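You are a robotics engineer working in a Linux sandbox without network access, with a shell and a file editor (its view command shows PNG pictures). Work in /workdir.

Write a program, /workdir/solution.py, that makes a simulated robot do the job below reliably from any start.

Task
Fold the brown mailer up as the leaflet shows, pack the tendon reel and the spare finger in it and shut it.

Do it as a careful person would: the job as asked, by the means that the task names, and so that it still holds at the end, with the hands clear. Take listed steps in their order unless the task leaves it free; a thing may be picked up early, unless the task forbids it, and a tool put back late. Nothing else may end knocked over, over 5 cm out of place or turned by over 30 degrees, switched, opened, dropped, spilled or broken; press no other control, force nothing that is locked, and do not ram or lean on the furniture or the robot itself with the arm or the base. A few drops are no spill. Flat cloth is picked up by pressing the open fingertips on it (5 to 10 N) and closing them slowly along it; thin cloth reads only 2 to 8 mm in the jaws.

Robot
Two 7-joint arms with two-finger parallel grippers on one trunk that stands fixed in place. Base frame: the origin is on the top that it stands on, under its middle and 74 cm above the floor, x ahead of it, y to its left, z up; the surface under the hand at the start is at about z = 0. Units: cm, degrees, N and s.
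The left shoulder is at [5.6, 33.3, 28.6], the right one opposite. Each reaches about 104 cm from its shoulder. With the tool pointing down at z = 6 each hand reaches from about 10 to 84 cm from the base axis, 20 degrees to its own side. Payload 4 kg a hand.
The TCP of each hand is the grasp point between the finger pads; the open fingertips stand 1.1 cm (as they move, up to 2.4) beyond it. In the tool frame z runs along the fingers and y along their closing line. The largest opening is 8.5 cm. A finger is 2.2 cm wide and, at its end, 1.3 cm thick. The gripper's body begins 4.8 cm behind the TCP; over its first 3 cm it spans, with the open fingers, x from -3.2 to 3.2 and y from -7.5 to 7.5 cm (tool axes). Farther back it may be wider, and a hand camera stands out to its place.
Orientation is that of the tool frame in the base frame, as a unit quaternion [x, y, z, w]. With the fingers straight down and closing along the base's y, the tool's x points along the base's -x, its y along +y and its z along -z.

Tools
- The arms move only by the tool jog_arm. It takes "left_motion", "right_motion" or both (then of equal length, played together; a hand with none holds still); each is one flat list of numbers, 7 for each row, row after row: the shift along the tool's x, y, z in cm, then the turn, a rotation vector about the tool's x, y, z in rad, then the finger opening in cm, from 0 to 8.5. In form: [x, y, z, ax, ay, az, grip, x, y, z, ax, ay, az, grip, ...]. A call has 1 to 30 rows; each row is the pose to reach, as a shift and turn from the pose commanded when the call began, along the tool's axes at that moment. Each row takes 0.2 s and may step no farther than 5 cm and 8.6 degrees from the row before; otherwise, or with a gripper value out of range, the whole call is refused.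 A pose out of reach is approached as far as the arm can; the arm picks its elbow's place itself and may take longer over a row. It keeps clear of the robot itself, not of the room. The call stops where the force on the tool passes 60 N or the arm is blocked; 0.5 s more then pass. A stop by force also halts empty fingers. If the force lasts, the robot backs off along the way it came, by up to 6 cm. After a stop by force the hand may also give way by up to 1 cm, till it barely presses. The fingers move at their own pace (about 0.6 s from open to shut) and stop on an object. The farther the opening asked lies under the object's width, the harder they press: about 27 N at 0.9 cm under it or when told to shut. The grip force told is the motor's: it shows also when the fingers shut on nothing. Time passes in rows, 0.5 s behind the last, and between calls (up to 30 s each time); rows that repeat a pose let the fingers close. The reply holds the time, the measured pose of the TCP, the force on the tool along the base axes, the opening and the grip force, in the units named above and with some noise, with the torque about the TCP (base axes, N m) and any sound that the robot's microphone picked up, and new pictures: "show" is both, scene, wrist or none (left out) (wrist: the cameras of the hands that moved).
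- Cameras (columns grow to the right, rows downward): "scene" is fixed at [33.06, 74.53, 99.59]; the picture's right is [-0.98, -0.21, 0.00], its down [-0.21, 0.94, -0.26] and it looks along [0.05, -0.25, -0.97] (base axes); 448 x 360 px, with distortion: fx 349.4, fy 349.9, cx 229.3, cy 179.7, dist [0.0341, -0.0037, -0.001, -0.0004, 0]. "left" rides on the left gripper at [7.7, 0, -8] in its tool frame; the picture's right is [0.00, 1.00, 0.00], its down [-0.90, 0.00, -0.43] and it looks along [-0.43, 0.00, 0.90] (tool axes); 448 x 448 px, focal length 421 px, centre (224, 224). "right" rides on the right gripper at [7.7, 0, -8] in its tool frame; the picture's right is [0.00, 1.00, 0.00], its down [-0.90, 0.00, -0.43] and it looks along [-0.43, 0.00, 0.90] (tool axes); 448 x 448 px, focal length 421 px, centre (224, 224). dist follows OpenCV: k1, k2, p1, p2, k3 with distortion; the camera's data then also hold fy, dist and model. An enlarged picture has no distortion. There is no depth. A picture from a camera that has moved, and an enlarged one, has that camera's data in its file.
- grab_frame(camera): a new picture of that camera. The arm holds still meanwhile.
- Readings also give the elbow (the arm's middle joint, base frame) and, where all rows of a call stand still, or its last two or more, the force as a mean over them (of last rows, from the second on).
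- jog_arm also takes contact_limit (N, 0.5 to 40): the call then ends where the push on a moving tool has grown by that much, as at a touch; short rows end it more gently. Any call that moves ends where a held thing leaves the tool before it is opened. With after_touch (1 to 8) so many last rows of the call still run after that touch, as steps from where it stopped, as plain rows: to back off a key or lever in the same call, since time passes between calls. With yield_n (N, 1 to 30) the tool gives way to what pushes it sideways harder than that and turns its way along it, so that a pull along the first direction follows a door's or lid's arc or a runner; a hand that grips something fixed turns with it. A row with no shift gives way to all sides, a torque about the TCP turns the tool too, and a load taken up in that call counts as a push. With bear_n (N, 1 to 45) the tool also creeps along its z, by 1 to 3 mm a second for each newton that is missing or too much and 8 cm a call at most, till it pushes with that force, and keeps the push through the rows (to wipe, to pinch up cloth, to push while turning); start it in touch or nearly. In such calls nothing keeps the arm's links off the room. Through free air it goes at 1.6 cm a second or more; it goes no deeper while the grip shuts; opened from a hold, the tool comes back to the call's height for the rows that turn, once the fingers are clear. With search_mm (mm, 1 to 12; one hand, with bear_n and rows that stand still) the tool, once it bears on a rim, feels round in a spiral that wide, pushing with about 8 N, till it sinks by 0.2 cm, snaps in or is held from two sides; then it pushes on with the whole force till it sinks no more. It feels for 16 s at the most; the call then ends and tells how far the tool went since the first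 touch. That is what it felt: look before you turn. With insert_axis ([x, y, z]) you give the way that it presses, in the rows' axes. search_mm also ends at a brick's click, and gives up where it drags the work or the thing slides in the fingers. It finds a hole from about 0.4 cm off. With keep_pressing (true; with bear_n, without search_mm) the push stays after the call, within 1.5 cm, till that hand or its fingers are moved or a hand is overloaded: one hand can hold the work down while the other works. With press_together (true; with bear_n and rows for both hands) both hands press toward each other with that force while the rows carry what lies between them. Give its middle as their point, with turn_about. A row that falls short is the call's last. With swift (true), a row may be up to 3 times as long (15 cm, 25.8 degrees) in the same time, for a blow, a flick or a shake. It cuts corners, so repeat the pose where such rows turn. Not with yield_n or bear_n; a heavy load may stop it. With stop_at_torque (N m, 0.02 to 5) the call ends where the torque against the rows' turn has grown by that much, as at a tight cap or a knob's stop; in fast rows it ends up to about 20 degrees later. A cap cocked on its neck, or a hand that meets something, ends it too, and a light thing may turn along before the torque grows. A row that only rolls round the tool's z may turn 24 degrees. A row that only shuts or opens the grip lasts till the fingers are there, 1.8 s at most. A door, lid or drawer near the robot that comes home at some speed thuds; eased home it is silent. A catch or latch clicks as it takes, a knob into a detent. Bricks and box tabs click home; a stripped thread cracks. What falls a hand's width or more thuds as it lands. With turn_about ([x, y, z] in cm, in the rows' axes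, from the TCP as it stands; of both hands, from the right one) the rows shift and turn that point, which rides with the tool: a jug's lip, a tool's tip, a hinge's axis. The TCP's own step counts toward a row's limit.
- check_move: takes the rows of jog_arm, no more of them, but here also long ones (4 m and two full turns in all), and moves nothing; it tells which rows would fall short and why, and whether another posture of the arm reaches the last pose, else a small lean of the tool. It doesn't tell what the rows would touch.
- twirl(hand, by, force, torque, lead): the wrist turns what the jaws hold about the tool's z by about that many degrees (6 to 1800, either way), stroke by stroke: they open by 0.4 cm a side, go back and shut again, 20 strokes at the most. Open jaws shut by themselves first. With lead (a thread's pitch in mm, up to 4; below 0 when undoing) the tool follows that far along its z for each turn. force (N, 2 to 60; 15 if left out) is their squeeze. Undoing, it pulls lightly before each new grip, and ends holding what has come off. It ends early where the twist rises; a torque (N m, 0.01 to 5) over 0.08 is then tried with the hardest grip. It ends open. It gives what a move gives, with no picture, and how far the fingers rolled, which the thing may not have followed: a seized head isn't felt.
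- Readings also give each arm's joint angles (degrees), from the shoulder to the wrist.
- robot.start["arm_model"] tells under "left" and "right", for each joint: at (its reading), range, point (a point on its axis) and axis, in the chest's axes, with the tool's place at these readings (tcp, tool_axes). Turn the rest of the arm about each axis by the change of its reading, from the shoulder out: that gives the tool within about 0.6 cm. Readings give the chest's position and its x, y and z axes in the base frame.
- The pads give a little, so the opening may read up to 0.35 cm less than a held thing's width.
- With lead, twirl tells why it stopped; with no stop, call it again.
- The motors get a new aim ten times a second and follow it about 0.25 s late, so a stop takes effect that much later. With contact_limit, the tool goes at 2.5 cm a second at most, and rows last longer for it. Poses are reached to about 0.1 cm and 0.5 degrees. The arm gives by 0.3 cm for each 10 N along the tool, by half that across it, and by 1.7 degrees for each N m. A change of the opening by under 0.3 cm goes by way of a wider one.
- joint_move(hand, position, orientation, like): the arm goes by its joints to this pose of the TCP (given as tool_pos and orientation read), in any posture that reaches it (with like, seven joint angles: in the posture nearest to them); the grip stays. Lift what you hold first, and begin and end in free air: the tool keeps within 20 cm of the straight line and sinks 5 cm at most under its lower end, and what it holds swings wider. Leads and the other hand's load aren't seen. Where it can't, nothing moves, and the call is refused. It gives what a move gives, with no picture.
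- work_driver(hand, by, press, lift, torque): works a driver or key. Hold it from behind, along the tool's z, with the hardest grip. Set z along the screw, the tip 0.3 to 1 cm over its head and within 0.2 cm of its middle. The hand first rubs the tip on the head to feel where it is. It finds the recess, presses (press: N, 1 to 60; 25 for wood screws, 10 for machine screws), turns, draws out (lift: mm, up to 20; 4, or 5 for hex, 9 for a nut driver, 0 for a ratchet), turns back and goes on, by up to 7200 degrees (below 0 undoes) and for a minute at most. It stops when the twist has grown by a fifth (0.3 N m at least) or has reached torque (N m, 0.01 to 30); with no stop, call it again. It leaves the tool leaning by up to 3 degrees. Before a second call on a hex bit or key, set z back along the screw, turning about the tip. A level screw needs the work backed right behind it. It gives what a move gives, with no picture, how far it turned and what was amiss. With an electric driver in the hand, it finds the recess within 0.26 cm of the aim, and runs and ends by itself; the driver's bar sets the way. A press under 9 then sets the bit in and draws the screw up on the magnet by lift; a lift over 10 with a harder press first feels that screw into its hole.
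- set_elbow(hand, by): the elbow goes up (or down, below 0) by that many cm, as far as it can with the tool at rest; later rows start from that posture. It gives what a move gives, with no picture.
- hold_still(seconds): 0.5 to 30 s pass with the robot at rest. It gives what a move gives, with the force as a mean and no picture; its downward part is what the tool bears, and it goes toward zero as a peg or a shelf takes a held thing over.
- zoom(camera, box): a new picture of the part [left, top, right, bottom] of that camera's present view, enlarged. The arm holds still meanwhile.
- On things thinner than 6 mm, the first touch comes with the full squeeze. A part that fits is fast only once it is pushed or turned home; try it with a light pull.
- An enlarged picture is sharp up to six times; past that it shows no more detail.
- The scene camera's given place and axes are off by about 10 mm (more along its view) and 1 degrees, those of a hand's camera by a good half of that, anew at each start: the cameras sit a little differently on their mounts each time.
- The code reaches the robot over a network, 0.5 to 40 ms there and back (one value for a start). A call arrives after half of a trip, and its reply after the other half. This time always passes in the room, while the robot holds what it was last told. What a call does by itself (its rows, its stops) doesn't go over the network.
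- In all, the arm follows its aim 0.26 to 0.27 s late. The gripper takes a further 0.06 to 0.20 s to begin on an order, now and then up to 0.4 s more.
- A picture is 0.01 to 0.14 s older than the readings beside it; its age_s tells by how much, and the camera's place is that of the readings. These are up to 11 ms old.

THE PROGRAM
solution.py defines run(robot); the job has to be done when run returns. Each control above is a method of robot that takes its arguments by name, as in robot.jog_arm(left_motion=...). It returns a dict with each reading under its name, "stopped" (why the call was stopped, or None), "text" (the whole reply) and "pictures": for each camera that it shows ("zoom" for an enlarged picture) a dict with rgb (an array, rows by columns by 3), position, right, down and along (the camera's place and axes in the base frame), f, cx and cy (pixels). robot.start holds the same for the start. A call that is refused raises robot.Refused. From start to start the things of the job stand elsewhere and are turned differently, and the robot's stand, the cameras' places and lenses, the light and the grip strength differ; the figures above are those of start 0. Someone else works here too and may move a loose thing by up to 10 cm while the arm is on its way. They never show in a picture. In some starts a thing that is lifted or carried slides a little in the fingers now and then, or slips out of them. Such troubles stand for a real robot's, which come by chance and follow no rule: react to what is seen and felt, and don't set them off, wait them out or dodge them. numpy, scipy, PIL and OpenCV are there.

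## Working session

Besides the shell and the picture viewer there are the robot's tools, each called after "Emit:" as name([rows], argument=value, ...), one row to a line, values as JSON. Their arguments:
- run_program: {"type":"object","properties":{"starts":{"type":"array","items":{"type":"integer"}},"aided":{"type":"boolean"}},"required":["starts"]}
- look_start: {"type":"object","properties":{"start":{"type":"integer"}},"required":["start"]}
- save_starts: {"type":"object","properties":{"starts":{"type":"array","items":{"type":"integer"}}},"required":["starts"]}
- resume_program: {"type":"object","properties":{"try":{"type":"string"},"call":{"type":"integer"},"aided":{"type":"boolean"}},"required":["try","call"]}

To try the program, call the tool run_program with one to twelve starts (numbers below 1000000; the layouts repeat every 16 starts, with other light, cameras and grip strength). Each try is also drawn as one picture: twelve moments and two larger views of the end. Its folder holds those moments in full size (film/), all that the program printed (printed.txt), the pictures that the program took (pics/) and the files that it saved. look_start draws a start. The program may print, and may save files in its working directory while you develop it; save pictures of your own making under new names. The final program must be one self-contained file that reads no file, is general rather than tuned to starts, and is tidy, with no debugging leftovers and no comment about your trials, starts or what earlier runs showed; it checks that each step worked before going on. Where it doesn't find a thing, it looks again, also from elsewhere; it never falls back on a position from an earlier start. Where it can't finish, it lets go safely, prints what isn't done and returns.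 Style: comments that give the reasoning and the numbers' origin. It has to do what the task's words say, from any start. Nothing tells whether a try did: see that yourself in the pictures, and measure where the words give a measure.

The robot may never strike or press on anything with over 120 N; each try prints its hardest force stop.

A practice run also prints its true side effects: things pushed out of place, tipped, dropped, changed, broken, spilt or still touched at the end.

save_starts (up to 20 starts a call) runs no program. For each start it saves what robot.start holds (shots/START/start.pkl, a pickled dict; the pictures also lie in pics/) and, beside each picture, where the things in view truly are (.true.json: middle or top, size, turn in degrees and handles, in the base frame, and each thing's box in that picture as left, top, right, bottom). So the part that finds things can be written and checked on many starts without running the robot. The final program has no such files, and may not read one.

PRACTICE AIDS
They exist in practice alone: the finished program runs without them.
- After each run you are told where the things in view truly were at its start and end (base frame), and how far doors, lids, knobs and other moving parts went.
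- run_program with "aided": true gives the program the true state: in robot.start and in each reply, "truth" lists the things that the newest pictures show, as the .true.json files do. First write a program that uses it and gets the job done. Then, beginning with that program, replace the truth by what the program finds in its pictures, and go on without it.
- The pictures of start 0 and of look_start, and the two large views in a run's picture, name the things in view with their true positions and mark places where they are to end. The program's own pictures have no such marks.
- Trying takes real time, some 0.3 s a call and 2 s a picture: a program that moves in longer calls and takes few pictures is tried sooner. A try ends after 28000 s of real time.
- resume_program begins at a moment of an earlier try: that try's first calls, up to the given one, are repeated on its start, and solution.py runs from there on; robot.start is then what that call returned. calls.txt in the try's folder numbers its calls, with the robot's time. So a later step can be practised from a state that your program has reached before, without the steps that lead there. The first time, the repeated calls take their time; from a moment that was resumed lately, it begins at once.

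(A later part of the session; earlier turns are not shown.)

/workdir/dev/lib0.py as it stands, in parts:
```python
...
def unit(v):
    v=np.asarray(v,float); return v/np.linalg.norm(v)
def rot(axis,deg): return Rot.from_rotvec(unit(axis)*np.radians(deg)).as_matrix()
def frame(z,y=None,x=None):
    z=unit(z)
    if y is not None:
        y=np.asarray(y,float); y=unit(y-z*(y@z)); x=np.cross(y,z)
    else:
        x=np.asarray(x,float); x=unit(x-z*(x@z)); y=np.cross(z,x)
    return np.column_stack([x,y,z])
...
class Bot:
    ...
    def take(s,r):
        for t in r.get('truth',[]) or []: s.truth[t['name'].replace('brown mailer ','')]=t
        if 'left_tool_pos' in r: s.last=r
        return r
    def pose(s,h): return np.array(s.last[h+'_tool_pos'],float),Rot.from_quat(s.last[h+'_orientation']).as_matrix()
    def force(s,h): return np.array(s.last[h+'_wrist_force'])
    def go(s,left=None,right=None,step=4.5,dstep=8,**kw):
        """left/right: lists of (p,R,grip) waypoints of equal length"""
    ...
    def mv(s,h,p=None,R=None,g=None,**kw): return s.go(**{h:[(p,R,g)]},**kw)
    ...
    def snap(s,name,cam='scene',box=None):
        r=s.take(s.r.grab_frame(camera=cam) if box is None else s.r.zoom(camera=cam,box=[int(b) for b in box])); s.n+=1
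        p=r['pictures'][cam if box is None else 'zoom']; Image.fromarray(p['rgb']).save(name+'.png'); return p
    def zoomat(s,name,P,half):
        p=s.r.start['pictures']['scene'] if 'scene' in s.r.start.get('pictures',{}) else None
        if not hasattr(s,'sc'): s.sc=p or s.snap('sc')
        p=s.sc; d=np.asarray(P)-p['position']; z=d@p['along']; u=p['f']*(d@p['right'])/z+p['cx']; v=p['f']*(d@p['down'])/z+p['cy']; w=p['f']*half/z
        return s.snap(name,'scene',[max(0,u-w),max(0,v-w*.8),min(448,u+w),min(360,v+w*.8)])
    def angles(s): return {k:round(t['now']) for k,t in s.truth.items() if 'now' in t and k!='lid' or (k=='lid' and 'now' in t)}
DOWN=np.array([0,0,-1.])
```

```bash
cd /workdir; head -c 5000 runs/003_start2/printed.txt | grep -v -E "force|torque|chest"
```

```text
t: 6.9
left_tool_pos: [34.97, 42.08, 20.06]
left_orientation: [0.708, -0.706, -0.002, 0.001]
left_grip_width: 8.5
left_joint angles: [31.2, 73.8, 129.1, 121.5, -53.1, 111.6, -166.7]
left_elbow: [41.53, 13.32, 40.01]
right_tool_pos: [30.08, 5.0, 30.03]
right_orientation: [0.0, 1.0, 0.0, 0.001]
right_grip_width: 8.52
right_joint angles: [55.8, 20.0, -2.4, 83.2, 0.9, 76.8, 121.7]
right_elbow: [14.51, -21.32, 67.9]
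left joints allow a turn about the tool's z of: [0.0, -10.0]
right joints allow a turn about the tool's z of: [50.0, -60.0]
(array([-0.03,  0.08,  0.06]), array([0.08, 0.24, 0.16])) (array([0.08, 0.  , 0.03]), array([-0.11, -0.11, -0.  ]))
t: 7.9
left_tool_pos: [35.0, 42.07, 20.11]
left_orientation: [-0.707, 0.707, 0.001, -0.001]
left_grip_width: 8.5
left_joint angles: [31.1, 73.6, 129.0, 121.4, -53.1, 111.6, -166.6]
left_elbow: [41.57, 13.35, 39.99]
right_tool_pos: [30.38, 5.89, 29.29]
right_orientation: [0.026, 0.998, 0.043, -0.041]
right_grip_width: 8.52
right_joint angles: [51.3, 20.5, -3.0, 84.3, -5.8, 73.9, 124.5]
right_elbow: [15.73, -22.06, 68.18]
right hand out of reach, approached as far as the arm can: row 2 (row 2: the arm would meet the other arm; short by 1.5 cm and 8.0 degrees)
right joints allow a turn about the tool's z of: [0.0, -60.0]
8.472176551818848
{'position': array([23.33,  5.64, 37.85]), 'right': array([0.06, 0.99, 0.08]), 'down': array([ 0.93, -0.08,  0.35]), 'along': array([ 0.36,  0.06, -0.93]), 'f': 420.6, 'cx': 224.0, 'cy': 224.0, 'age_s': 0.023} (array([35.1 , 41.98, 14.31]), array([[ 0.16, -0.99, -0.  ],
       [-0.99, -0.16, -0.  ],
       [-0.  ,  0.  , -1.  ]]))
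{'position': array([23.33,  5.64, 37.85]), 'right': array([0.06, 0.99, 0.08]), 'down': array([ 0.93, -0.08,  0.35]), 'along': array([ 0.36,  0.06, -0.93]), 'f': 942.2, 'cx': 224.0, 'cy': 336.0, 'age_s': 0.016}
t: 12.8
left_tool_pos: [35.1, 41.97, 14.3]
left_orientation: [0.763, -0.647, -0.001, 0.001]
left_grip_width: 0.0
left_joint angles: [31.7, 78.3, 122.3, 127.3, -59.8, 107.1, -175.8]
left_elbow: [41.78, 12.59, 36.6]
right_tool_pos: [30.38, 5.89, 29.3]
right_orientation: [0.026, 0.998, 0.043, -0.041]
right_grip_width: 8.52
right_joint angles: [51.3, 20.5, -3.0, 84.3, -5.8, 74.0, 124.5]
right_elbow: [15.73, -22.06, 68.18]
left joints allow a turn about the tool's z of: [10.0, 0.0]
{'position': array([23.33,  5.64, 37.85]), 'right': array([0.06, 0.99, 0.08]), 'down': array([ 0.93, -0.08,  0.35]), 'along': array([ 0.36,  0.06, -0.93]), 'f': 2355.5, 'cx': 224.0, 'cy': 224.0, 'age_s': 0.032}
19.628031015396118
t: 16.8
left_tool_pos: [35.11, 41.98, 14.1]
left_orientation: [0.763, -0.647, -0.001, 0.001]
left_grip_width: 0.0
left_joint angles: [31.7, 78.5, 122.1, 127.4, -60.1, 107.0, -175.7]
left_elbow: [41.83, 12.67, 36.44]
left hand out of reach, approached as far as the arm can: row 2 (row 2: the arm would meet the other arm; short by 0.5 cm and 0.0 degrees)
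right_tool_pos: [30.38, 5.89, 29.3]
right_orientation: [0.026, 0.998, 0.043, -0.041]
right_grip_width: 8.52
right_joint angles: [51.3, 20.5, -3.0, 84.3, -5.8, 74.0, 124.5]
right_elbow: [15.73, -22.06, 68.18]
left joints allow a turn about the tool's z of: [10.0, 0.0]
dict_keys(['brown mailer', 'tendon reel', 'inside', 'spare finger', 'back wall', 'leaflet', 'left back ear', 'lid', 'left lid wing', 'left outer wall', 'left wall top', 'tuck flap', 'right back ear', 'right lid wing', 'left inner wall', 'front wall', 'right outer wall', 'right wall top']) ['brown mailer', 'tendon reel', 'brown mailer inside', 'spare finger', 'brown mailer back wall', 'brown mailer lid', 'brown mailer left back ear',
```

```bash
cd /workdir; cat > dev/kin.py <<'E'
class Kin:
    def __init__(s,model,chest):
        s.q0=np.array(model['at']); s.pt=np.array(model['point'])+chest; s.ax=np.array([unit(a) for a in model['axis']])
        s.tcp=np.array(model['tcp'])+chest; s.R0=np.array(model['tool_axes']).T; s.lim=np.array(model['range'])
    def fk(s,q):
        R=np.eye(3); t=np.zeros(3); P=[];A=[]
        for i in range(7):
            P.append(R@s.pt[i]+t); A.append(R@s.ax[i])
            Ri=cv2.Rodrigues(s.ax[i]*np.radians(q[i]-s.q0[i]))[0]
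            t=R@(s.pt[i]-Ri@s.pt[i])+t; R=R@Ri
        return R@s.tcp+t,R@s.R0,np.array(P),np.array(A)
E
cat > t.py <<'E'
exec(open('dev/lib0.py').read()); exec(open('dev/kin.py').read())
import pickle
d=pickle.load(open('shots/2/start.pkl','rb'))
for h in('left','right'):
    k=Kin(d['arm_model'][h],np.array(d['chest position']))
    for q in [np.zeros(7),[0,30,0,90,0,60,0],[30,30,0,90,0,60,0],[0,30,0,90,0,60,30]]:
        p,R,P,A=k.fk(q); print(h,q,p,R.T.tolist() and np.round(R.T,2).tolist()); 
        if not np.any(q): print(P,A)
k=Kin(d['arm_model']['left'],np.array(d['chest position'])); print(k.fk([31.7, 78.5, 122.1, 127.4, -60.1, 107.0, -175.7])[:2])
E
python3 t.py
cat > dev/e2.py <<'E'
def run(robot):
    b=Bot(robot); t0=time.time()
    P=np.array([35,75,45.])
    b.mv('left',P,frame(DOWN,x=[0,1,0]))
    b.zoomat('a0',P+[0,0,10],22); b.zoomat('a1',P+[0,0,2],8)
    b.go(left=[(None,None,0)]*3); b.zoomat('a2',P+[0,0,2],8); print(b.pose('left'))
    b.mv('left',P,frame(DOWN,x=[1,0,0])); b.zoomat('a3',P+[0,0,10],22); b.zoomat('a4',P+[0,0,2],8);print(b.pose('left'))
    print({k:v for k,v in b.sc.items() if k!='rgb'})
    b.mv('left',[40,66,30])
    b.mv('right',[25,-2,25],frame(DOWN,x=[0,1,0]),0)
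    def touch(R,g,h='right'):
        b.mv(h,[24,2,7],R,g); b.mv(h,[24,2,3.6 if g==0 else 5]); t=time.time()
        r=b.mv(h,[24,2,-1],contact_limit=2,step=0.3); p,Rm=b.pose(h); f=b.force(h)
        print('g',g,'tool-frame up',Rm[2],'z',round(p[2],3),'f',f,b.last[h+'_joint angles'],round(time.time()-t,1)); b.mv(h,[24,2,7])
    R0=frame(DOWN,x=[0,1,0])
    for a in(0,5,10,20,30,45,-10): touch(R0@rot([1,0,0],a),0)
    for a in(10,20,-10,-20,-35): touch(R0@rot([0,1,0],a),0)
    for g in(2,4,6,8.5): touch(R0,g)
    print(b.last['text'],time.time()-t0)
E
./mk dev/lib0.py dev/e2.py
```

```text
left [0. 0. 0. 0. 0. 0. 0.] [  5.98  32.86 133.05] [[-1.0, 0.0, -0.0], [-0.0, -1.0, 0.0], [-0.0, 0.0, 1.0]]
[[  5.99  32.99  15.75]
 [  5.99  33.53  28.58]
 [  5.99  34.16  49.62]
 [  5.99  33.53  70.66]
 [  5.98  32.89  91.5 ]
 [  5.99  32.87 102.1 ]
 [  5.98  32.86 118.84]] [[ 0.  0. -1.]
 [ 0.  1.  0.]
 [-0. -0.  1.]
 [ 0.  1. -0.]
 [-0.  0.  1.]
 [ 0.  1.  0.]
 [-0.  0.  1.]]
left [0, 30, 0, 90, 0, 60, 0] [54.26 32.86 18.35] [[1.0, -0.0, 0.0], [-0.0, -1.0, -0.0], [0.0, 0.0, -1.0]]
left [30, 30, 0, 90, 0, 60, 0] [47.73  8.74 18.35] [[0.87, -0.5, 0.0], [-0.5, -0.87, -0.0], [0.0, -0.0, -1.0]]
left [0, 30, 0, 90, 0, 60, 30] [54.26 32.86 18.35] [[0.87, -0.5, 0.0], [-0.5, -0.87, -0.0], [0.0, 0.0, -1.0]]
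right [0. 0. 0. 0. 0. 0. 0.] [  5.98 -32.86 133.04] [[-1.0, 0.0, -0.0], [-0.0, -1.0, 0.0], [-0.0, 0.0, 1.0]]
[[  5.99 -33.01  15.75]
 [  5.99 -33.55  28.58]
 [  5.99 -34.18  49.62]
 [  5.99 -33.55  70.66]
 [  5.98 -32.91  91.5 ]
 [  5.98 -32.9  102.09]
 [  5.98 -32.87 118.84]] [[ 0.  0.  1.]
 [ 0.  1.  0.]
 [ 0. -0. -1.]
 [ 0.  1.  0.]
 [ 0.  0. -1.]
 [ 0.  1.  0.]
 [ 0. -0. -1.]]
right [0, 30, 0, 90, 0, 60, 0] [ 54.26 -32.87  18.36] [[1.0, -0.0, 0.0], [-0.0, -1.0, -0.0], [0.0, 0.0, -1.0]]
right [30, 30, 0, 90, 0, 60, 0] [47.72 -8.75 18.36] [[0.87, 0.5, 0.0], [0.5, -0.87, -0.0], [0.0, 0.0, -1.0]]
right [0, 30, 0, 90, 0, 60, 30] [ 54.26 -32.87  18.36] [[0.87, 0.5, 0.0], [0.5, -0.87, 0.0], [0.0, 0.0, -1.0]]
(array([35.13, 42.01, 14.15]), array([[ 0.16, -0.99, -0.  ],
       [-0.99, -0.16, -0.  ],
       [-0.  ,  0.  , -1.  ]]))
```

Emit:
run_program(starts=[7])

```text
start 7: the program ran to its end; ended at 89 s after 74 calls; force stops 0; side effects: none; picture: runs/004_start7/film.png
truly, at the start (base frame, cm): brown mailer middle [27.7, 42.6, 0.1], turned -152.0 degrees; tendon reel middle [55.9, 53.7, 0.9], turned -5.0 degrees; brown mailer inside top [27.9, 42.2, 0.3], turned -152.0 degrees; spare finger middle [44.3, 64.1, 1.0], turned 22.0 degrees; brown mailer left inner wall middle [43.9, 51.1, 0.1], turned to -0.0 degrees (shut 90.0, open 0.0); brown mailer left front ear middle [33.4, 54.6, 0.1], turned to -0.0 degrees (shut 90.0, open 0.0); brown mailer left wall top middle [41.0, 49.6, 0.1], turned to -0.0 degrees (shut 90.0, open 0.0); brown mailer left outer wall middle [38.1, 48.1, 0.1], turned to -0.0 degrees (shut 90.0, open 0.0); leaflet middle [58.0, 20.4, 13.3], turned -123.0 degrees; brown mailer tuck flap middle [38.8, 21.5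, 0.1], turned to -0.0 degrees (shut 90.0, open 0.0); brown mailer left back ear middle [40.8, 40.5, 0.1], turned to 0.0 degrees (shut 90.0, open 0.0); brown mailer front wall middle [23.9, 49.8, 0.1], turned to 0.0 degrees (shut 90.0, open 0.0); brown mailer right lid wing middle [26.4, 23.6, 0.1], turned to 0.0 degrees (shut 90.0, open 0.0); brown mailer lid middle [35.2, 28.3, 0.1], turned to -0.0 degrees (shut 90.0, open 0.0); brown mailer back wall middle [31.5, 35.4, 0.1], turned to -0.0 degrees (shut 90.0, open 0.0); brown mailer left lid wing middle [44.0, 32.9, 0.1], turned to 0.0 degrees (shut 90.0, open 0.0)
truly, at the end (base frame, cm): brown mailer middle [27.7, 42.6, 0.1], turned -152.0 degrees; tendon reel middle [55.9, 53.7, 0.9], turned -5.0 degrees; brown mailer inside top [27.9, 42.2, 0.3], turned -152.0 degrees; spare finger middle [44.3, 64.1, 1.0], turned 22.0 degrees; brown mailer right lid wing middle [26.4, 23.6, 0.1], turned to 0.0 degrees (shut 90.0, open 0.0); brown mailer tuck flap middle [38.8, 21.5, 0.1], turned to -0.0 degrees (shut 90.0, open 0.0); brown mailer right back ear middle [22.0, 30.6, 0.1], turned to 0.0 degrees (shut 90.0, open 0.0); brown mailer lid middle [35.2, 28.3, 0.1], turned to -0.0 degrees (shut 90.0, open 0.0); brown mailer left front ear middle [33.4, 54.6, 0.1], turned to -0.0 degrees (shut 90.0, open 0.0); brown mailer left inner wall middle [43.9, 51.1, 0.1], turned to -0.0 degrees (shut 90.0, open 0.0); brown mailer left wall top middle [41.0, 49.6, 0.1], turned to -0.0 degrees (shut 90.0, open 0.0); brown mailer left outer wall middle [38.1, 48.1, 0.1], turned to -0.0 degrees (shut 90.0, open 0.0); brown mailer back wall middle [31.5, 35.4, 0.1], turned to -0.0 degrees (shut 90.0, open 0.0); brown mailer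 right inner wall middle [11.5, 34.1, 0.1], turned to -0.0 degrees (shut 90.0, open 0.0); brown mailer right wall top middle [14.4, 35.6, 0.1], turned to -0.0 degrees (shut 90.0, open 0.0); brown mailer right outer wall middle [17.3, 37.1, 0.1], turned to -0.0 degrees (shut 90.0, open 0.0)
truly, parts that move: brown mailer left inner wall turns from 90 (shut) to 0 (open) degrees: -0 at the start, -0 to -0 on the way, -0 at the end; brown mailer left front ear turns from 90 (shut) to 0 (open) degrees: -0 at the start, -0 to -0 on the way, -0 at the end; brown mailer left wall top turns from 90 (shut) to 0 (open) degrees: -0 at the start, -0 to -0 on the way, -0 at the end; brown mailer left outer wall turns from 90 (shut) to 0 (open) degrees: -0 at the start, -0 to -0 on the way, -0 at the end; brown mailer tuck flap turns from 90 (shut) to 0 (open) degrees: -0 at the start, -0 to -0 on the way, -0 at the end; brown mailer left back ear turns from 90 (shut) to 0 (open) degrees: 0 at the start, 0 to 0 on the way, 0 at the end; brown mailer front wall turns from 90 (shut) to 0 (open) degrees: 0 at the start, 0 to 0 on the way, 0 at the end; brown mailer right lid wing turns from 90 (shut) to 0 (open) degrees: 0 at the start, 0 to 0 on the way, 0 at the end
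1.6, 3.0, 107.5, 3.4, 40.1, 21.5] 2.1
  stop: stopped in row 5 (right hand): the force on the tool changed by as much as was asked; the commanded pose now lies on the row's line, as far along as the tool got
g 0 tool-frame up [-0.34  0.   -0.94] z 2.61 f [-0.9  0.2  1. ] [70.6, 47.0, 3.9, 97.5, 5.7, 54.3, 18.2] 1.4
  stop: stopped in row 5 (right hand): the force on the tool changed by as much as was asked; the commanded pose now lies on the row's line, as far along as the tool got
g 0 tool-frame up [-0.57 -0.   -0.82] z 2.6 f [-0.7 -0.6  1.3] [73.5, 56.6, 4.6, 82.6, 7.7, 74.3, 15.7] 1.9
  stop: stopped in row 10 (right hand): the force on the tool changed by as much as was asked; the commanded pose now lies on the row's line, as far along as the tool got
g 2 tool-frame up [ 0.01  0.   -1.  ] z 2.43 f [-0.5 -0.2  0.2] [60.6, 38.0, -2.7, 116.7, 3.7, 25.1, 24.3] 2.1
  stop: stopped in row 11 (right hand): the force on the tool changed by as much as was asked; the commanded pose now lies on the row's line, as far along as the tool got
g 4 tool-frame up [ 0.  0. -1.] z 2.25 f [ 0.5 -0.4 -0.4] [60.5, 38.3, -2.9, 116.6, 4.2, 25.2, 23.2] 2.7
  stop: stopped in row 13 (right hand): the force on the tool changed by as much as was asked; the commanded pose now lies on the row's line, as far along as the tool got
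g 6 tool-frame up [-0.  0. -1.] z 1.87 f [-0.2 -0.1  1.5] [60.4, 38.9, -3.2, 116.5, 4.9, 24.8, 22.6] 2.3
  stop: stopped in row 15 (right hand): the force on the tool changed by as much as was asked; the commanded pose now lies on the row's line, as far along as the tool got
g 8.5 tool-frame up [ 0.  0. -1.] z 1.09 f [-0.1 -0.3  0.2] [59.9, 40.0, -3.6, 116.7, 5.8, 23.5, 22.4] 2.6
t: 89.2
left_tool_pos: [40.02, 65.97, 29.83]
left_orientation: [1.0, -0.002, 0.0, -0.002]
left_wrist_force: [-0.2, 0.6, -0.4]
left_wrist_torque: [0.02, 0.0, 0.01]
left_grip_width: 0.0
left_gripper_force: 28.5
left_joint angles: [-50.6, 23.7, -9.9, 78.5, 4.1, 78.1, 40.8]
left_elbow: [16.15, 46.41, 67.03]
right_tool_pos: [23.86, 1.91, 7.15]
right_orientation: [0.705, 0.709, 0.001, 0.0]
right_wrist_force: [-0.2, -0.6, -0.2]
right_wrist_torque: [-0.02, -0.02, 0.0]
right_grip_width: 8.47
right_gripper_force: 0.1
right_joint angles: [58.9, 31.8, -5.3, 115.3, 5.1, 33.0, 22.6]
right_elbow: [17.83, -14.45, 64.55]
right joints allow a turn about the tool's z of: [250.0, -210.0]
chest position: [0.0, 0.02, 28.58]
chest axes: [[1.0, 0.0, 0.0], [0.0, 1.0, 0.0], [0.0, 0.0, 1.0]] 98.2743399143219
```

```bash
cd /workdir; grep -E "^g |^\(|^\{" runs/004_start7/printed.txt | cut -c1-220; cat > sheet <<'E'
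#!/usr/bin/env python3
import sys
from PIL import Image, ImageDraw
# sheet out cols scale files...
out,cols,sc=sys.argv[1],int(sys.argv[2]),float(sys.argv[3]); F=sys.argv[4:]
I=[Image.open(f).convert('RGB') for f in F]
w=int(max(i.width for i in I)*sc); h=int(max(i.height for i in I)*sc)
W=Image.new('RGB',(w*cols,h*((len(I)+cols-1)//cols)))
for k,(i,f) in enumerate(zip(I,F)):
    j=i.resize((int(i.width*sc),int(i.height*sc)),Image.LANCZOS); ImageDraw.Draw(j).text((3,3),f.split('/')[-1][:-4],fill=(0,255,255)); W.paste(j,((k%cols)*w,(k//cols)*h))
W.save(out)
E
chmod +x sheet; cd runs/004_start7; ../../sheet ../../v/a.png 3 1.3 a0.png a1.png a2.png a3.png a4.png; cat pics/00[1-5]_zoom.json
```

```text
(array([35.  , 74.99, 44.93]), array([[ 0.,  1., -0.],
(array([35.03, 74.98, 45.  ]), array([[ 1., -0.,  0.],
{'position': array([ 31.74, 125.96,  49.39]), 'right': array([-1.  ,  0.01,  0.  ]), 'down': array([ 0.  ,  0.41, -0.91]), 'along': array([-0.01, -0.91, -0.41]), 'f': 483.7, 'cx': 229.3, 'cy': 179.7, 'fy': 484.3, 'dist':
g 0 tool-frame up [-0.  0. -1.] z 2.38 f [0.3 0.1 2. ] [67.2, 37.9, 6.6, 117.0, -9.3, 25.5, 36.4] 1.5
g 0 tool-frame up [ 0.   -0.09 -1.  ] z 2.44 f [0.5 0.3 1.4] [60.9, 38.9, 2.3, 114.3, -11.5, 29.8, 41.1] 1.4
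g 0 tool-frame up [ 0.   -0.17 -0.98] z 2.48 f [ 1.  -0.4  0.8] [55.2, 40.4, -1.2, 111.5, -13.3, 34.5, 45.3] 1.8
g 0 tool-frame up [-0.   -0.34 -0.94] z 2.49 f [0.3 0.  1. ] [46.7, 44.5, -5.8, 105.4, -16.4, 44.2, 52.1] 1.4
g 0 tool-frame up [ 0.   -0.5  -0.87] z 2.46 f [ 0.  -0.2  0.6] [40.3, 49.9, -9.0, 98.6, -18.3, 54.1, 56.1] 1.5
g 0 tool-frame up [-0.   -0.71 -0.71] z 2.32 f [0.2 0.2 1.3] [34.0, 59.5, -12.3, 88.2, -20.0, 68.7, 59.6] 1.7
g 0 tool-frame up [-0.    0.17 -0.98] z 2.47 f [-0.7 -0.2  0.9] [78.8, 37.4, 12.3, 121.2, 6.2, 18.7, 15.0] 1.8
g 0 tool-frame up [ 0.17 -0.   -0.98] z 2.55 f [-0.4 -0.1  0. ] [52.9, 36.1, -7.7, 125.1, -3.5, 10.4, 34.6] 1.9
g 0 tool-frame up [ 0.34  0.   -0.94] z 2.61 f [-0.3 -0.7  0.8] [38.1, 38.3, -20.5, 133.1, -4.9, -5.8, 42.7] 1.4
g 0 tool-frame up [-0.17  0.   -0.98] z 2.54 f [-0.4 -0.3  0.7] [68.0, 41.6, 3.0, 107.5, 3.4, 40.1, 21.5] 2.1
g 0 tool-frame up [-0.34  0.   -0.94] z 2.61 f [-0.9  0.2  1. ] [70.6, 47.0, 3.9, 97.5, 5.7, 54.3, 18.2] 1.4
g 0 tool-frame up [-0.57 -0.   -0.82] z 2.6 f [-0.7 -0.6  1.3] [73.5, 56.6, 4.6, 82.6, 7.7, 74.3, 15.7] 1.9
g 2 tool-frame up [ 0.01  0.   -1.  ] z 2.43 f [-0.5 -0.2  0.2] [60.6, 38.0, -2.7, 116.7, 3.7, 25.1, 24.3] 2.1
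g 4 tool-frame up [ 0.  0. -1.] z 2.25 f [ 0.5 -0.4 -0.4] [60.5, 38.3, -2.9, 116.6, 4.2, 25.2, 23.2] 2.7
g 6 tool-frame up [-0.  0. -1.] z 1.87 f [-0.2 -0.1  1.5] [60.4, 38.9, -3.2, 116.5, 4.9, 24.8, 22.6] 2.3
g 8.5 tool-frame up [ 0.  0. -1.] z 1.09 f [-0.1 -0.3  0.2] [59.9, 40.0, -3.6, 116.7, 5.8, 23.5, 22.4] 2.6
{"position": [31.74, 125.96, 49.39], "right": [-1.0, 0.0098, 0.0], "down": [0.0041, 0.4138, -0.9104], "along": [-0.0089, -0.9103, -0.4138], "f": 509.3, "cx": 239.0, "cy": 192.7, "age_s": 0.025}{"position": [31.74, 125.96, 49.39], "right": [-1.0, 0.0098, 0.0], "down": [0.0041, 0.4138, -0.9104], "along": [-0.0089, -0.9103, -0.4138], "f": 1335.6, "cx": 330.3, "cy": 505.4, "age_s": 0.041}
```

View /workdir/v/a.png

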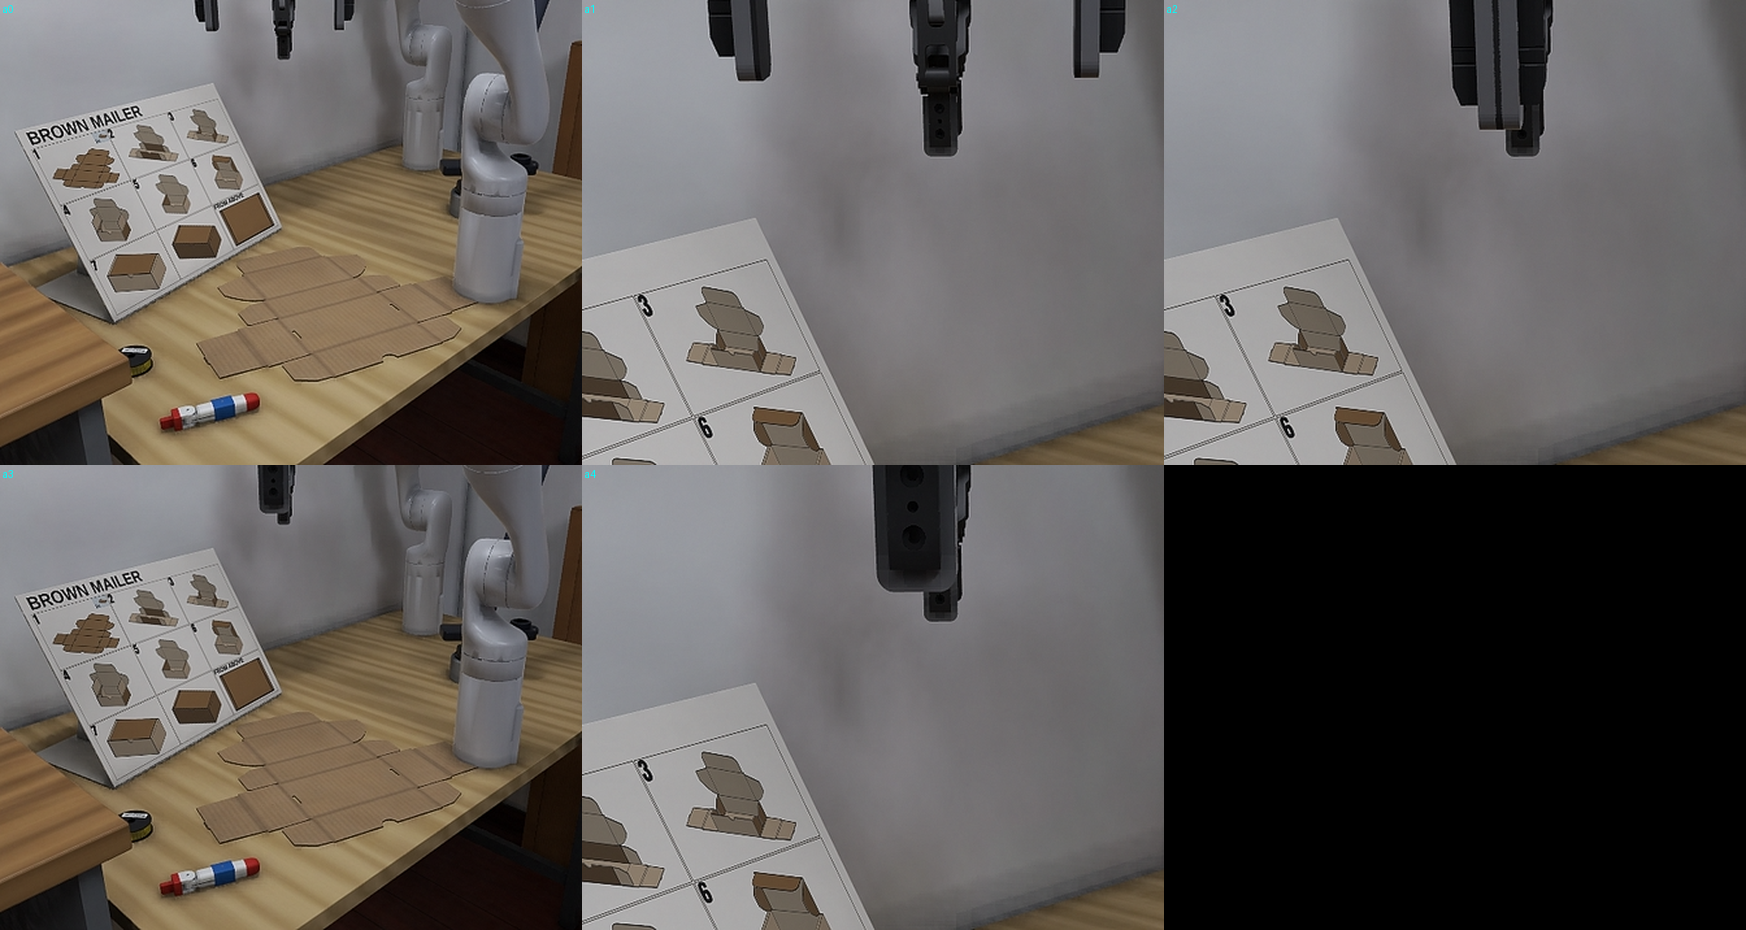

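```bash
cd /workdir; cat >> dev/lib0.py <<'E'
TIP=2.4
class M:
    """mailer frame from the truth"""
    def __init__(s,b):
        t=b.truth['brown mailer']; s.c=np.array(t['centre'])*[1,1,0]; s.R=rot([0,0,1],t['yaw'])
    def P(s,*p): return s.c+s.R@np.array(p,float)
    def D(s,*p): return s.R@np.array(p,float)
    def inv(s,P): return s.R.T@(P-s.c)
def tipat(P,R,g=0,off=(0,0,TIP)): return (np.asarray(P)-R@np.array(off),R,g)
def st(b,m,label,h='left'):
    t=b.truth['brown mailer']; p,R=b.pose(h)
    f=b.last.get(h+'_mean force',b.last[h+'_wrist_force'])
    print(label,'tip',m.inv(p+R[:,2]*TIP),'F',m.R.T@np.array(f),{k:v for k,v in b.angles().items() if v},m.inv(np.array(t['centre'])),t['yaw'],t.get('tilt'))
E
cat > dev/e3.py <<'E'
def run(robot):
    b=Bot(robot); m=M(b)
    Rr=frame(m.D(0,-np.sin(.45),-np.cos(.45)),x=m.D(1,0,0))
    Rl=frame(DOWN,x=m.D(0,-1,0))
    b.go(right=[tipat(m.P(0,10,25),Rr),tipat(m.P(0,5,1.5),Rr)],left=[tipat(m.P(-4,-14,20),Rl),tipat(m.P(-4,-13,1),Rl)])
    print(b.last['text'])
    r=b.go(right=[(None,None,None)]*8,bear_n=12,keep_pressing=True); print(r['text'])
    r=b.mv('left',b.cmd['left'][0]+[0,0,-1.5],contact_limit=2,step=.2); st(b,m,'table')
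    z=b.pose('left')[0][2]
    p=b.pose('left')[0]; b.mv('left',[p[0],p[1],z+0.03]); st(b,m,'up')
    b.mv('left',b.cmd['left'][0]+m.D(0,1.5,0),contact_limit=3,step=.15); st(b,m,'edge')
    p0=b.cmd['left'][0]; print(m.inv(p0)); L=6.0
    b.snap('s0')
    for a in(5,10,20,30,40,50,60):
        t=np.radians(a); r=L-0.1-0.1*a/60
        b.go(left=[(p0+m.D(0,L-r*np.cos(t),r*np.sin(t)),None,None)]*4); st(b,m,f'arc{a}')
        if a in(20,60): b.zoomat(f'a{a}',m.P(0,-5,3),16)
    z=r*np.sin(t)
    def at(y,z): b.go(left=[tipat(m.P(-4,y-1.1,z),Rl)]*4); st(b,m,f'y{y}')
    for y in(-7,-6,-5.2,-6,-7,-8,-10): at(y,4.5)
    b.zoomat('b0',m.P(0,-5,3),16)
    robot.hold_still(seconds=10); at(-10,4.5)
    at(-11,2.5)
    for y in(-7,-5,-4,-3,-2,-3,-4,-5,-7,-9): at(y,3)
    b.zoomat('b1',m.P(0,-5,3),16)
E
./mk dev/lib0.py dev/e3.py
```

```text
(no output)
```

Emit:
run_program(starts=[4], aided=true)

```text
start 4: the program ran to its end; ended at 57 s after 37 calls; force stops 0; side effects: wh mailer is still touched; picture: runs/005_start4/film.png
truly, at the start (base frame, cm): brown mailer middle [29.5, 40.4, 0.1], turned 173.0 degrees; tendon reel middle [62.4, 61.5, 0.9], turned -93.0 degrees; brown mailer inside top [29.4, 40.0, 0.3], turned 173.0 degrees; spare finger middle [40.8, 59.9, 1.0], turned 36.0 degrees; brown mailer tuck flap middle [26.6, 16.7, 0.1], turned to -0.0 degrees (shut 90.0, open 0.0); brown mailer left lid wing middle [37.4, 23.1, 0.1], turned to 0.0 degrees (shut 90.0, open 0.0); brown mailer lid middle [27.5, 24.3, 0.1], turned to -0.0 degrees (shut 90.0, open 0.0); brown mailer left front ear middle [41.0, 47.0, 0.1], turned to -0.0 degrees (shut 90.0, open 0.0); brown mailer left back ear middle [39.1, 31.1, 0.1], turned to 0.0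 degrees (shut 90.0, open 0.0); brown mailer front wall middle [30.4, 48.4, 0.1], turned to 0.0 degrees (shut 90.0, open 0.0); brown mailer left outer wall middle [41.1, 38.9, 0.1], turned to -0.0 degrees (shut 90.0, open 0.0); brown mailer left wall top middle [44.4, 38.6, 0.1], turned to -0.0 degrees (shut 90.0, open 0.0); brown mailer back wall middle [28.5, 32.3, 0.1], turned to -0.0 degrees (shut 90.0, open 0.0); brown mailer left inner wall middle [47.6, 38.2, 0.1], turned to -0.0 degrees (shut 90.0, open 0.0); brown mailer right lid wing middle [17.6, 25.5, 0.1], turned to 0.0 degrees (shut 90.0, open 0.0); brown mailer right front ear middle [19.8, 49.6, 0.1], turned to -0.0 degrees (shut 90.0, open 0.0)
truly, at the end (base frame, cm): brown mailer middle [29.6, 40.7, 0.1], turned 172.0 degrees; tendon reel middle [62.4, 61.5, 0.9], turned -93.0 degrees; brown mailer inside top [29.6, 40.3, 0.3], turned 172.0 degrees; spare finger middle [40.8, 59.9, 1.0], turned 36.0 degrees; brown mailer back wall middle [28.5, 32.6, 0.1], turned to 0.0 degrees (shut 90.0, open 0.0); brown mailer front wall middle [30.8, 48.6, 0.8], turned to 13.0 degrees (shut 90.0, open 0.0); brown mailer left front ear middle [41.3, 47.0, 0.8], turned to -0.0 degrees (shut 90.0, open 0.0); brown mailer left back ear middle [39.0, 31.2, 0.1], turned to 0.1 degrees (shut 90.0, open 0.0); brown mailer lid middle [27.3, 24.7, 0.1], turned to -0.0 degrees (shut 90.0, open 0.0); brown mailer right back ear middle [17.9, 34.3, 0.1], turned to 0.1 degrees (shut 90.0, open 0.0); brown mailer left outer wall middle [41.3, 39.0, 0.1], turned to 0.0 degrees (shut 90.0, open 0.0); brown mailer right outer wall middle [18.0, 42.3, 0.1], turned to 0.0 degrees (shut 90.0, open 0.0); brown mailer left lid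 wing middle [37.2, 23.2, 0.1], turned to 0.0 degrees (shut 90.0, open 0.0); brown mailer right front ear middle [20.2, 50.0, 0.8], turned to -0.0 degrees (shut 90.0, open 0.0); brown mailer right lid wing middle [17.5, 26.0, 0.1], turned to 0.0 degrees (shut 90.0, open 0.0); brown mailer left wall top middle [44.5, 38.5, 0.1], turned to -0.0 degrees (shut 90.0, open 0.0)
truly, parts that move: brown mailer tuck flap turns from 90 (shut) to 0 (open) degrees: -0 at the start, -0 to -0 on the way, -0 at the end; brown mailer left lid wing turns from 90 (shut) to 0 (open) degrees: 0 at the start, 0 to 0 on the way, 0 at the end; brown mailer lid turns from 90 (shut) to 0 (open) degrees: -0 at the start, -0 to 0.1 on the way, -0 at the end; brown mailer left front ear turns from 90 (shut) to 0 (open) degrees: -0 at the start, -0 to -0 on the way, -0 at the end; brown mailer left back ear turns from 90 (shut) to 0 (open) degrees: 0 at the start, 0 to 0.1 on the way, 0.1 at the end; brown mailer front wall turns from 90 (shut) to 0 (open) degrees: 0 at the start, 0 to 13 on the way, 13 at the end; brown mailer left outer wall turns from 90 (shut) to 0 (open) degrees: -0 at the start, -0 to 0.2 on the way, 0 at the end; brown mailer left wall top turns from 90 (shut) to 0 (open) degrees: -0 at the start, -0 to -0 on the way, -0 at the end
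1.05] F [ 0.28 -3.58 -0.22] {'front wall': 2, 'back wall': 3} [ 0.02 -0.2   0.4 ] 173.0 3
arc20 tip [ -4.02 -12.33   2.06] F [ 1.15 -6.18  0.38] {'front wall': 4, 'back wall': 6} [ 0.02 -0.2   0.7 ] 173.0 6
arc30 tip [ -4.12 -12.07   3.08] F [-0.48 -8.71  1.02] {'front wall': 7, 'back wall': 8} [ 0.01 -0.1   0.9 ] 173.0 8
arc40 tip [ -4.29 -11.66   3.98] F [ -1.48 -12.12   2.28] {'front wall': 13, 'back wall': 9} [-0.1  -0.01  1.  ] 172.0 9
arc50 tip [ -4.02 -10.17   4.46] F [-0.64 -1.55  0.54] {'front wall': 13} [-0.09 -0.11  0.1 ] 172.0 0
arc60 tip [-3.99 -9.36  5.02] F [-0.11 -0.25  0.14] {'front wall': 13} [-0.07 -0.21  0.1 ] 172.0 0
y-7 tip [-3.95 -8.16  4.5 ] F [ 0.12  0.18 -0.18] {'front wall': 13} [-0.07 -0.21  0.1 ] 172.0 0
y-6 tip [-3.96 -7.15  4.41] F [ 0.1   0.1  -0.08] {'front wall': 13} [-0.07 -0.21  0.1 ] 172.0 0
y-5.2 tip [-3.96 -6.33  4.39] F [-0.12  0.14  0.02] {'front wall': 13} [-0.07 -0.21  0.1 ] 172.0 0
y-6 tip [-3.97 -7.1   4.42] F [ 0.    0.05 -0.22] {'front wall': 13} [-0.07 -0.21  0.1 ] 172.0 0
y-7 tip [-3.98 -8.1   4.44] F [ 0.23 -0.32 -0.49] {'front wall': 13} [-0.07 -0.21  0.1 ] 172.0 0
y-8 tip [-4.   -9.09  4.47] F [ 0.05 -0.09 -0.02] {'front wall': 13} [-0.07 -0.21  0.1 ] 172.0 0
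y-10 tip [ -3.94 -11.02   4.5 ] F [-0.07  0.01 -0.02] {'front wall': 13} [-0.07 -0.21  0.1 ] 172.0 0
y-10 tip [ -3.95 -11.02   4.51] F [-0.09 -0.11 -0.02] {'front wall': 13} [-0.07 -0.21  0.1 ] 172.0 0
y-11 tip [ -4.02 -12.06   2.49] F [-0.01 -0.11 -0.32] {'front wall': 13} [-0.07 -0.21  0.1 ] 172.0 0
y-7 tip [-3.98 -8.1   2.88] F [0.16 0.11 0.08] {'front wall': 13} [-0.07 -0.21  0.1 ] 172.0 0
y-5 tip [-3.93 -6.08  2.86] F [ 0.28  0.19 -0.15] {'front wall': 13} [-0.07 -0.21  0.1 ] 172.0 0
y-4 tip [-3.92 -5.16  2.89] F [0.15 0.29 0.09] {'front wall': 13} [-0.07 -0.21  0.1 ] 172.0 0
y-3 tip [-3.86 -4.18  2.98] F [-0.23  0.1  -0.19] {'front wall': 13} [-0.07 -0.21  0.1 ] 172.0 0
y-2 tip [-3.91 -3.1   2.97] F [-0.14 -0.07  0.25] {'front wall': 13} [-0.06 -0.31  0.1 ] 172.0 0
y-3 tip [-3.93 -4.12  2.92] F [-0.29  0.23  0.07] {'front wall': 13} [-0.06 -0.31  0.1 ] 172.0 0
y-4 tip [-3.94 -5.11  2.95] F [-0.11 -0.3   0.17] {'front wall': 13} [-0.06 -0.31  0.1 ] 172.0 0
y-5 tip [-3.97 -6.11  2.95] F [ 0.21 -0.25  0.02] {'front wall': 13} [-0.06 -0.31  0.1 ] 172.0 0
y-7 tip [-3.9  -8.12  2.93] F [ 0.02 -0.16 -0.02] {'front wall': 13} [-0.06 -0.31  0.1 ] 172.0 0
y-9 tip [ -3.93 -10.08   2.86] F [-0.06 -0.41  0.17] {'front wall': 13} [-0.06 -0.31  0.1 ] 172.0 0
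```

```bash
cd /workdir; grep -v -E "chest|torque|elbow|orient|grip" runs/005_start4/printed.txt | head -40 | cut -c1-250; cd runs/005_start4;  ../../sheet ../../v/a.png 3 1.3 s0.png a20.png a60.png
```

```text
t: 4.5
left_tool_pos: [35.1, 52.92, 3.37]
left_wrist_force: [-0.2, 0.6, -1.2]
left_joint angles: [-27.2, 34.1, 10.2, 124.1, -14.8, 23.2, -33.8]
right_tool_pos: [28.77, 34.46, 3.63]
right_wrist_force: [0.1, -0.5, -0.9]
right_joint angles: [66.5, 55.6, -3.9, 76.4, -8.5, 23.3, 112.1]
left joints allow a turn about the tool's z of: [290.0, -190.0]
right joints allow a turn about the tool's z of: [330.0, -110.0]
t: 6.7
left_tool_pos: [35.12, 52.91, 3.41]
left_wrist_force: [-0.1, -0.4, -1.1]
left_mean force: [-0.03, 0.04, -0.11]
left_joint angles: [-27.2, 34.0, 10.1, 124.1, -14.8, 23.2, -33.8]
right_tool_pos: [28.93, 35.4, 2.65]
right_wrist_force: [-0.7, -3.5, 10.4]
right_mean force: [-0.71, -2.41, 6.31]
right_still pressing with: 12
right_joint angles: [66.7, 57.4, -4.0, 74.5, -8.2, 23.0, 111.9]
right joints allow a turn about the tool's z of: [330.0, -110.0]
  stop: stopped in row 8 (left hand): the force on the tool changed by as much as was asked; the commanded pose now lies on the row's line, as far along as the tool got
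table tip [ -3.96 -13.07   0.01] F [-0.33  0.26  0.6 ] {} [ 0.02 -0.2   0.1 ] 173.0 0
up tip [ -3.96 -13.08   0.01] F [-0.51  0.04 -0.3 ] {} [ 0.02 -0.2   0.1 ] 173.0 0
  stop: stopped in row 6 (left hand): the force on the tool changed by as much as was asked; the commanded pose now lies on the row's line, as far along as the tool got
edge tip [ -4.04 -12.46   0.03] F [-0.4  -0.85  0.4 ] {} [ 0.02 -0.2   0.1 ] 173.0 0
[ -4.04 -12.48   2.43]
arc5 tip [ -4.   -12.48   0.47] F [ 0.4  -2.43  0.07] {'front wall': 1, 'back wall': 1} [ 0.02 -0.2   0.2 ] 173.0 1
arc10 tip [ -4.   -12.46   1.05] F [ 0.28 -3.58 -0.22] {'front wall': 2, 'back wall': 3} [ 0.02 -0.2   0.4 ] 173.0 3
arc20 tip [ -4.02 -12.33   2.06] F [ 1.15 -6.18  0.38] {'front wall': 4, 'back wall': 6} [ 0.02 -0.2   0.7 ] 173.0 6
arc30 tip [ -4.12 -12.07   3.08] F [-0.48 -8.71  1.02] {'front wall': 7, 'back wall': 8} [ 0.01 -0.1   0.9 ] 173.0 8
arc40 tip [ -4.29 -11.66   3.98] F [ -1.48 -12.12   2.28] {'front wall': 13, 'back wall': 9} [-0.1  -0.01  1.  ] 172.0 9
arc50 tip [ -4.02 -10.17   4.46] F [-0.64 -1.55  0.54] {'front wall': 13} [-0.09 -0.11  0.1 ] 172.0 0
arc60 tip [-3.99 -9.36  5.02] F [-0.11 -0.25  0.14] {'front wall': 13} [-0.07 -0.21  0.1 ] 172.0 0
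y-7 tip [-3.95 -8.16  4.5 ] F [ 0.12  0.18 -0.18] {'front wall': 13} [-0.07 -0.21  0.1 ] 172.0 0
y-6 tip [-3.96 -7.15  4.41] F [ 0.1   0.1  -0.08] {'front wall': 13} [-0.07 -0.21  0.1 ] 172.0 0
y-5.2 tip [-3.96 -6.33  4.39] F [-0.12  0.14  0.02] {'front wall': 13} [-0.07 -0.21  0.1 ] 172.0 0
y-6 tip [-3.97 -7.1   4.42] F [ 0.    0.05 -0.22] {'front wall': 13} [-0.07 -0.21  0.1 ] 172.0 0
y-7 tip [-3.98 -8.1   4.44] F [ 0.23 -0.32 -0.49] {'front wall': 13} [-0.07 -0.21  0.1 ] 172.0 0
y-8 tip [-4.   -9.09  4.47] F [ 0.05 -0.09 -0.02] {'front wall': 13} [-0.07 -0.21  0.1 ] 172.0 0
y-10 tip [ -3.94 -11.02   4.5 ] F [-0.07  0.01 -0.02] {'front wall': 13} [-0.07 -0.21  0.1 ] 172.0 0
```

View /workdir/v/a.png

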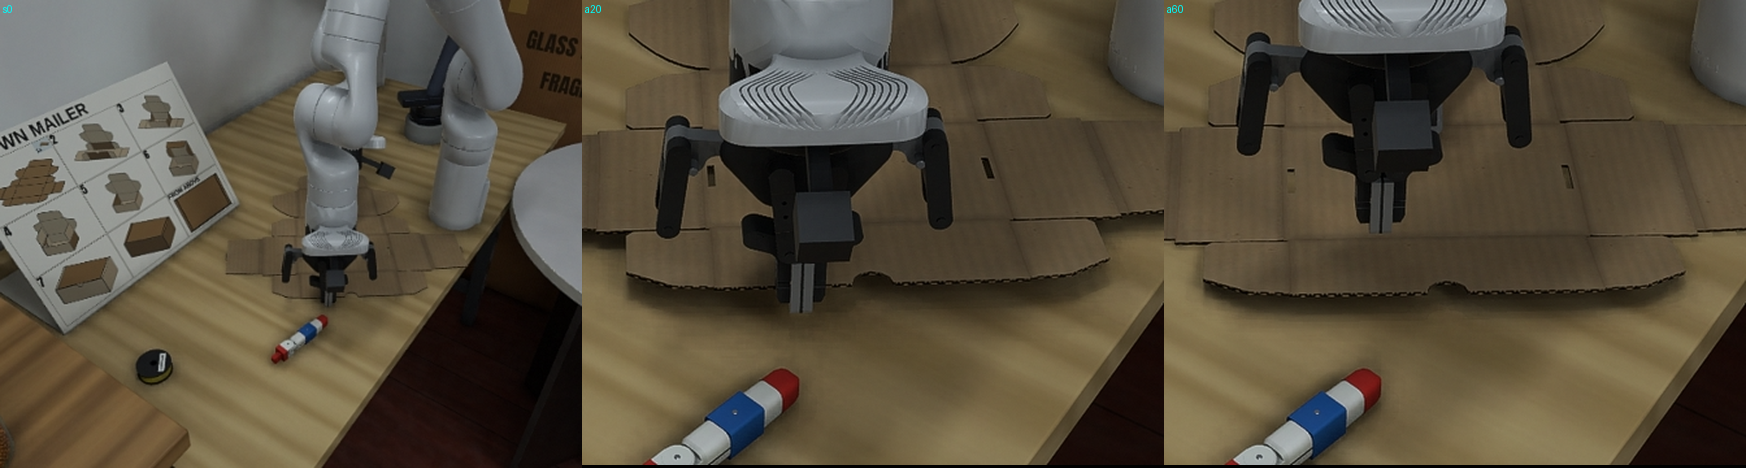

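```bash
cd /workdir; cat > dev/e3.py <<'E'
def run(robot):
    b=Bot(robot); m=M(b)
    Rr=frame(m.D(-.25,-.4,-.88),x=m.D(.5,.85,0))
    Rl=frame(DOWN,x=m.D(0,-1,0))
    b.go(right=[tipat(m.P(5,5,25),Rr),tipat(m.P(5,-2.5,1.5),Rr)],left=[tipat(m.P(-4,-14,20),Rl),tipat(m.P(-4,-13,1),Rl)])
    b.mv('right',b.cmd['right'][0]+[0,0,-1.5],contact_limit=3,step=.3); b.mv('right',b.cmd['right'][0]+[0,0,-.4]); st(b,m,'hold','right')
    r=b.mv('left',b.cmd['left'][0]+[0,0,-1.5],contact_limit=2,step=.2); st(b,m,'table')
    z=b.pose('left')[0][2]
    p=b.pose('left')[0]; b.mv('left',[p[0],p[1],z+0.02]); st(b,m,'up')
    b.mv('left',b.cmd['left'][0]+m.D(0,1.5,0),contact_limit=3,step=.15); st(b,m,'edge')
    p0=b.cmd['left'][0]; print(m.inv(p0)); L=6.0
    for a in(0,5,10,20,30,40,50):
        t=np.radians(a); r=L-0.05-0.1*a/60
        b.go(left=[(p0+m.D(0,L-r*np.cos(t),r*np.sin(t)),None,None)]*4); st(b,m,f'arc{a}')
        if a in(50,): b.zoomat(f'a{a}',m.P(0,-5,3),16)
    def at(y,z): b.go(left=[tipat(m.P(-4,y-1.1,z),Rl)]*6); st(b,m,f'y{y}')
    for y in(-8.3,-7,-8,-9,-10): at(y,4.3)
    at(-11,3.5); at(-8,3.5)
    b.go(right=[tipat(m.P(5,-2.5,1.5),Rr),tipat(m.P(5,3,1.5),Rr)]);b.mv('right',b.cmd['right'][0]+[0,0,-1.5],contact_limit=3,step=.3); b.mv('right',b.cmd['right'][0]+[0,0,-.4]); st(b,m,'hold','right')
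    for y in(-7,-6,-5.3,-6,-7,-8,-9): at(y,3.5)
    robot.hold_still(seconds=10); at(-9,3.5)
    for y in(-6,-5,-4,-3,-4,-5,-6,-7,-9): at(y,3.5)
    for y in(-5,-3,-2,-1,-2,-3,-4,-5,-6,-7,-9): at(y,3.2)
    b.take(robot.hold_still(seconds=20)); st(b,m,'later')
    b.zoomat('b1',m.P(0,-5,3),16)
E
./mk dev/lib0.py dev/e3.py
```

```text
(no output)
```

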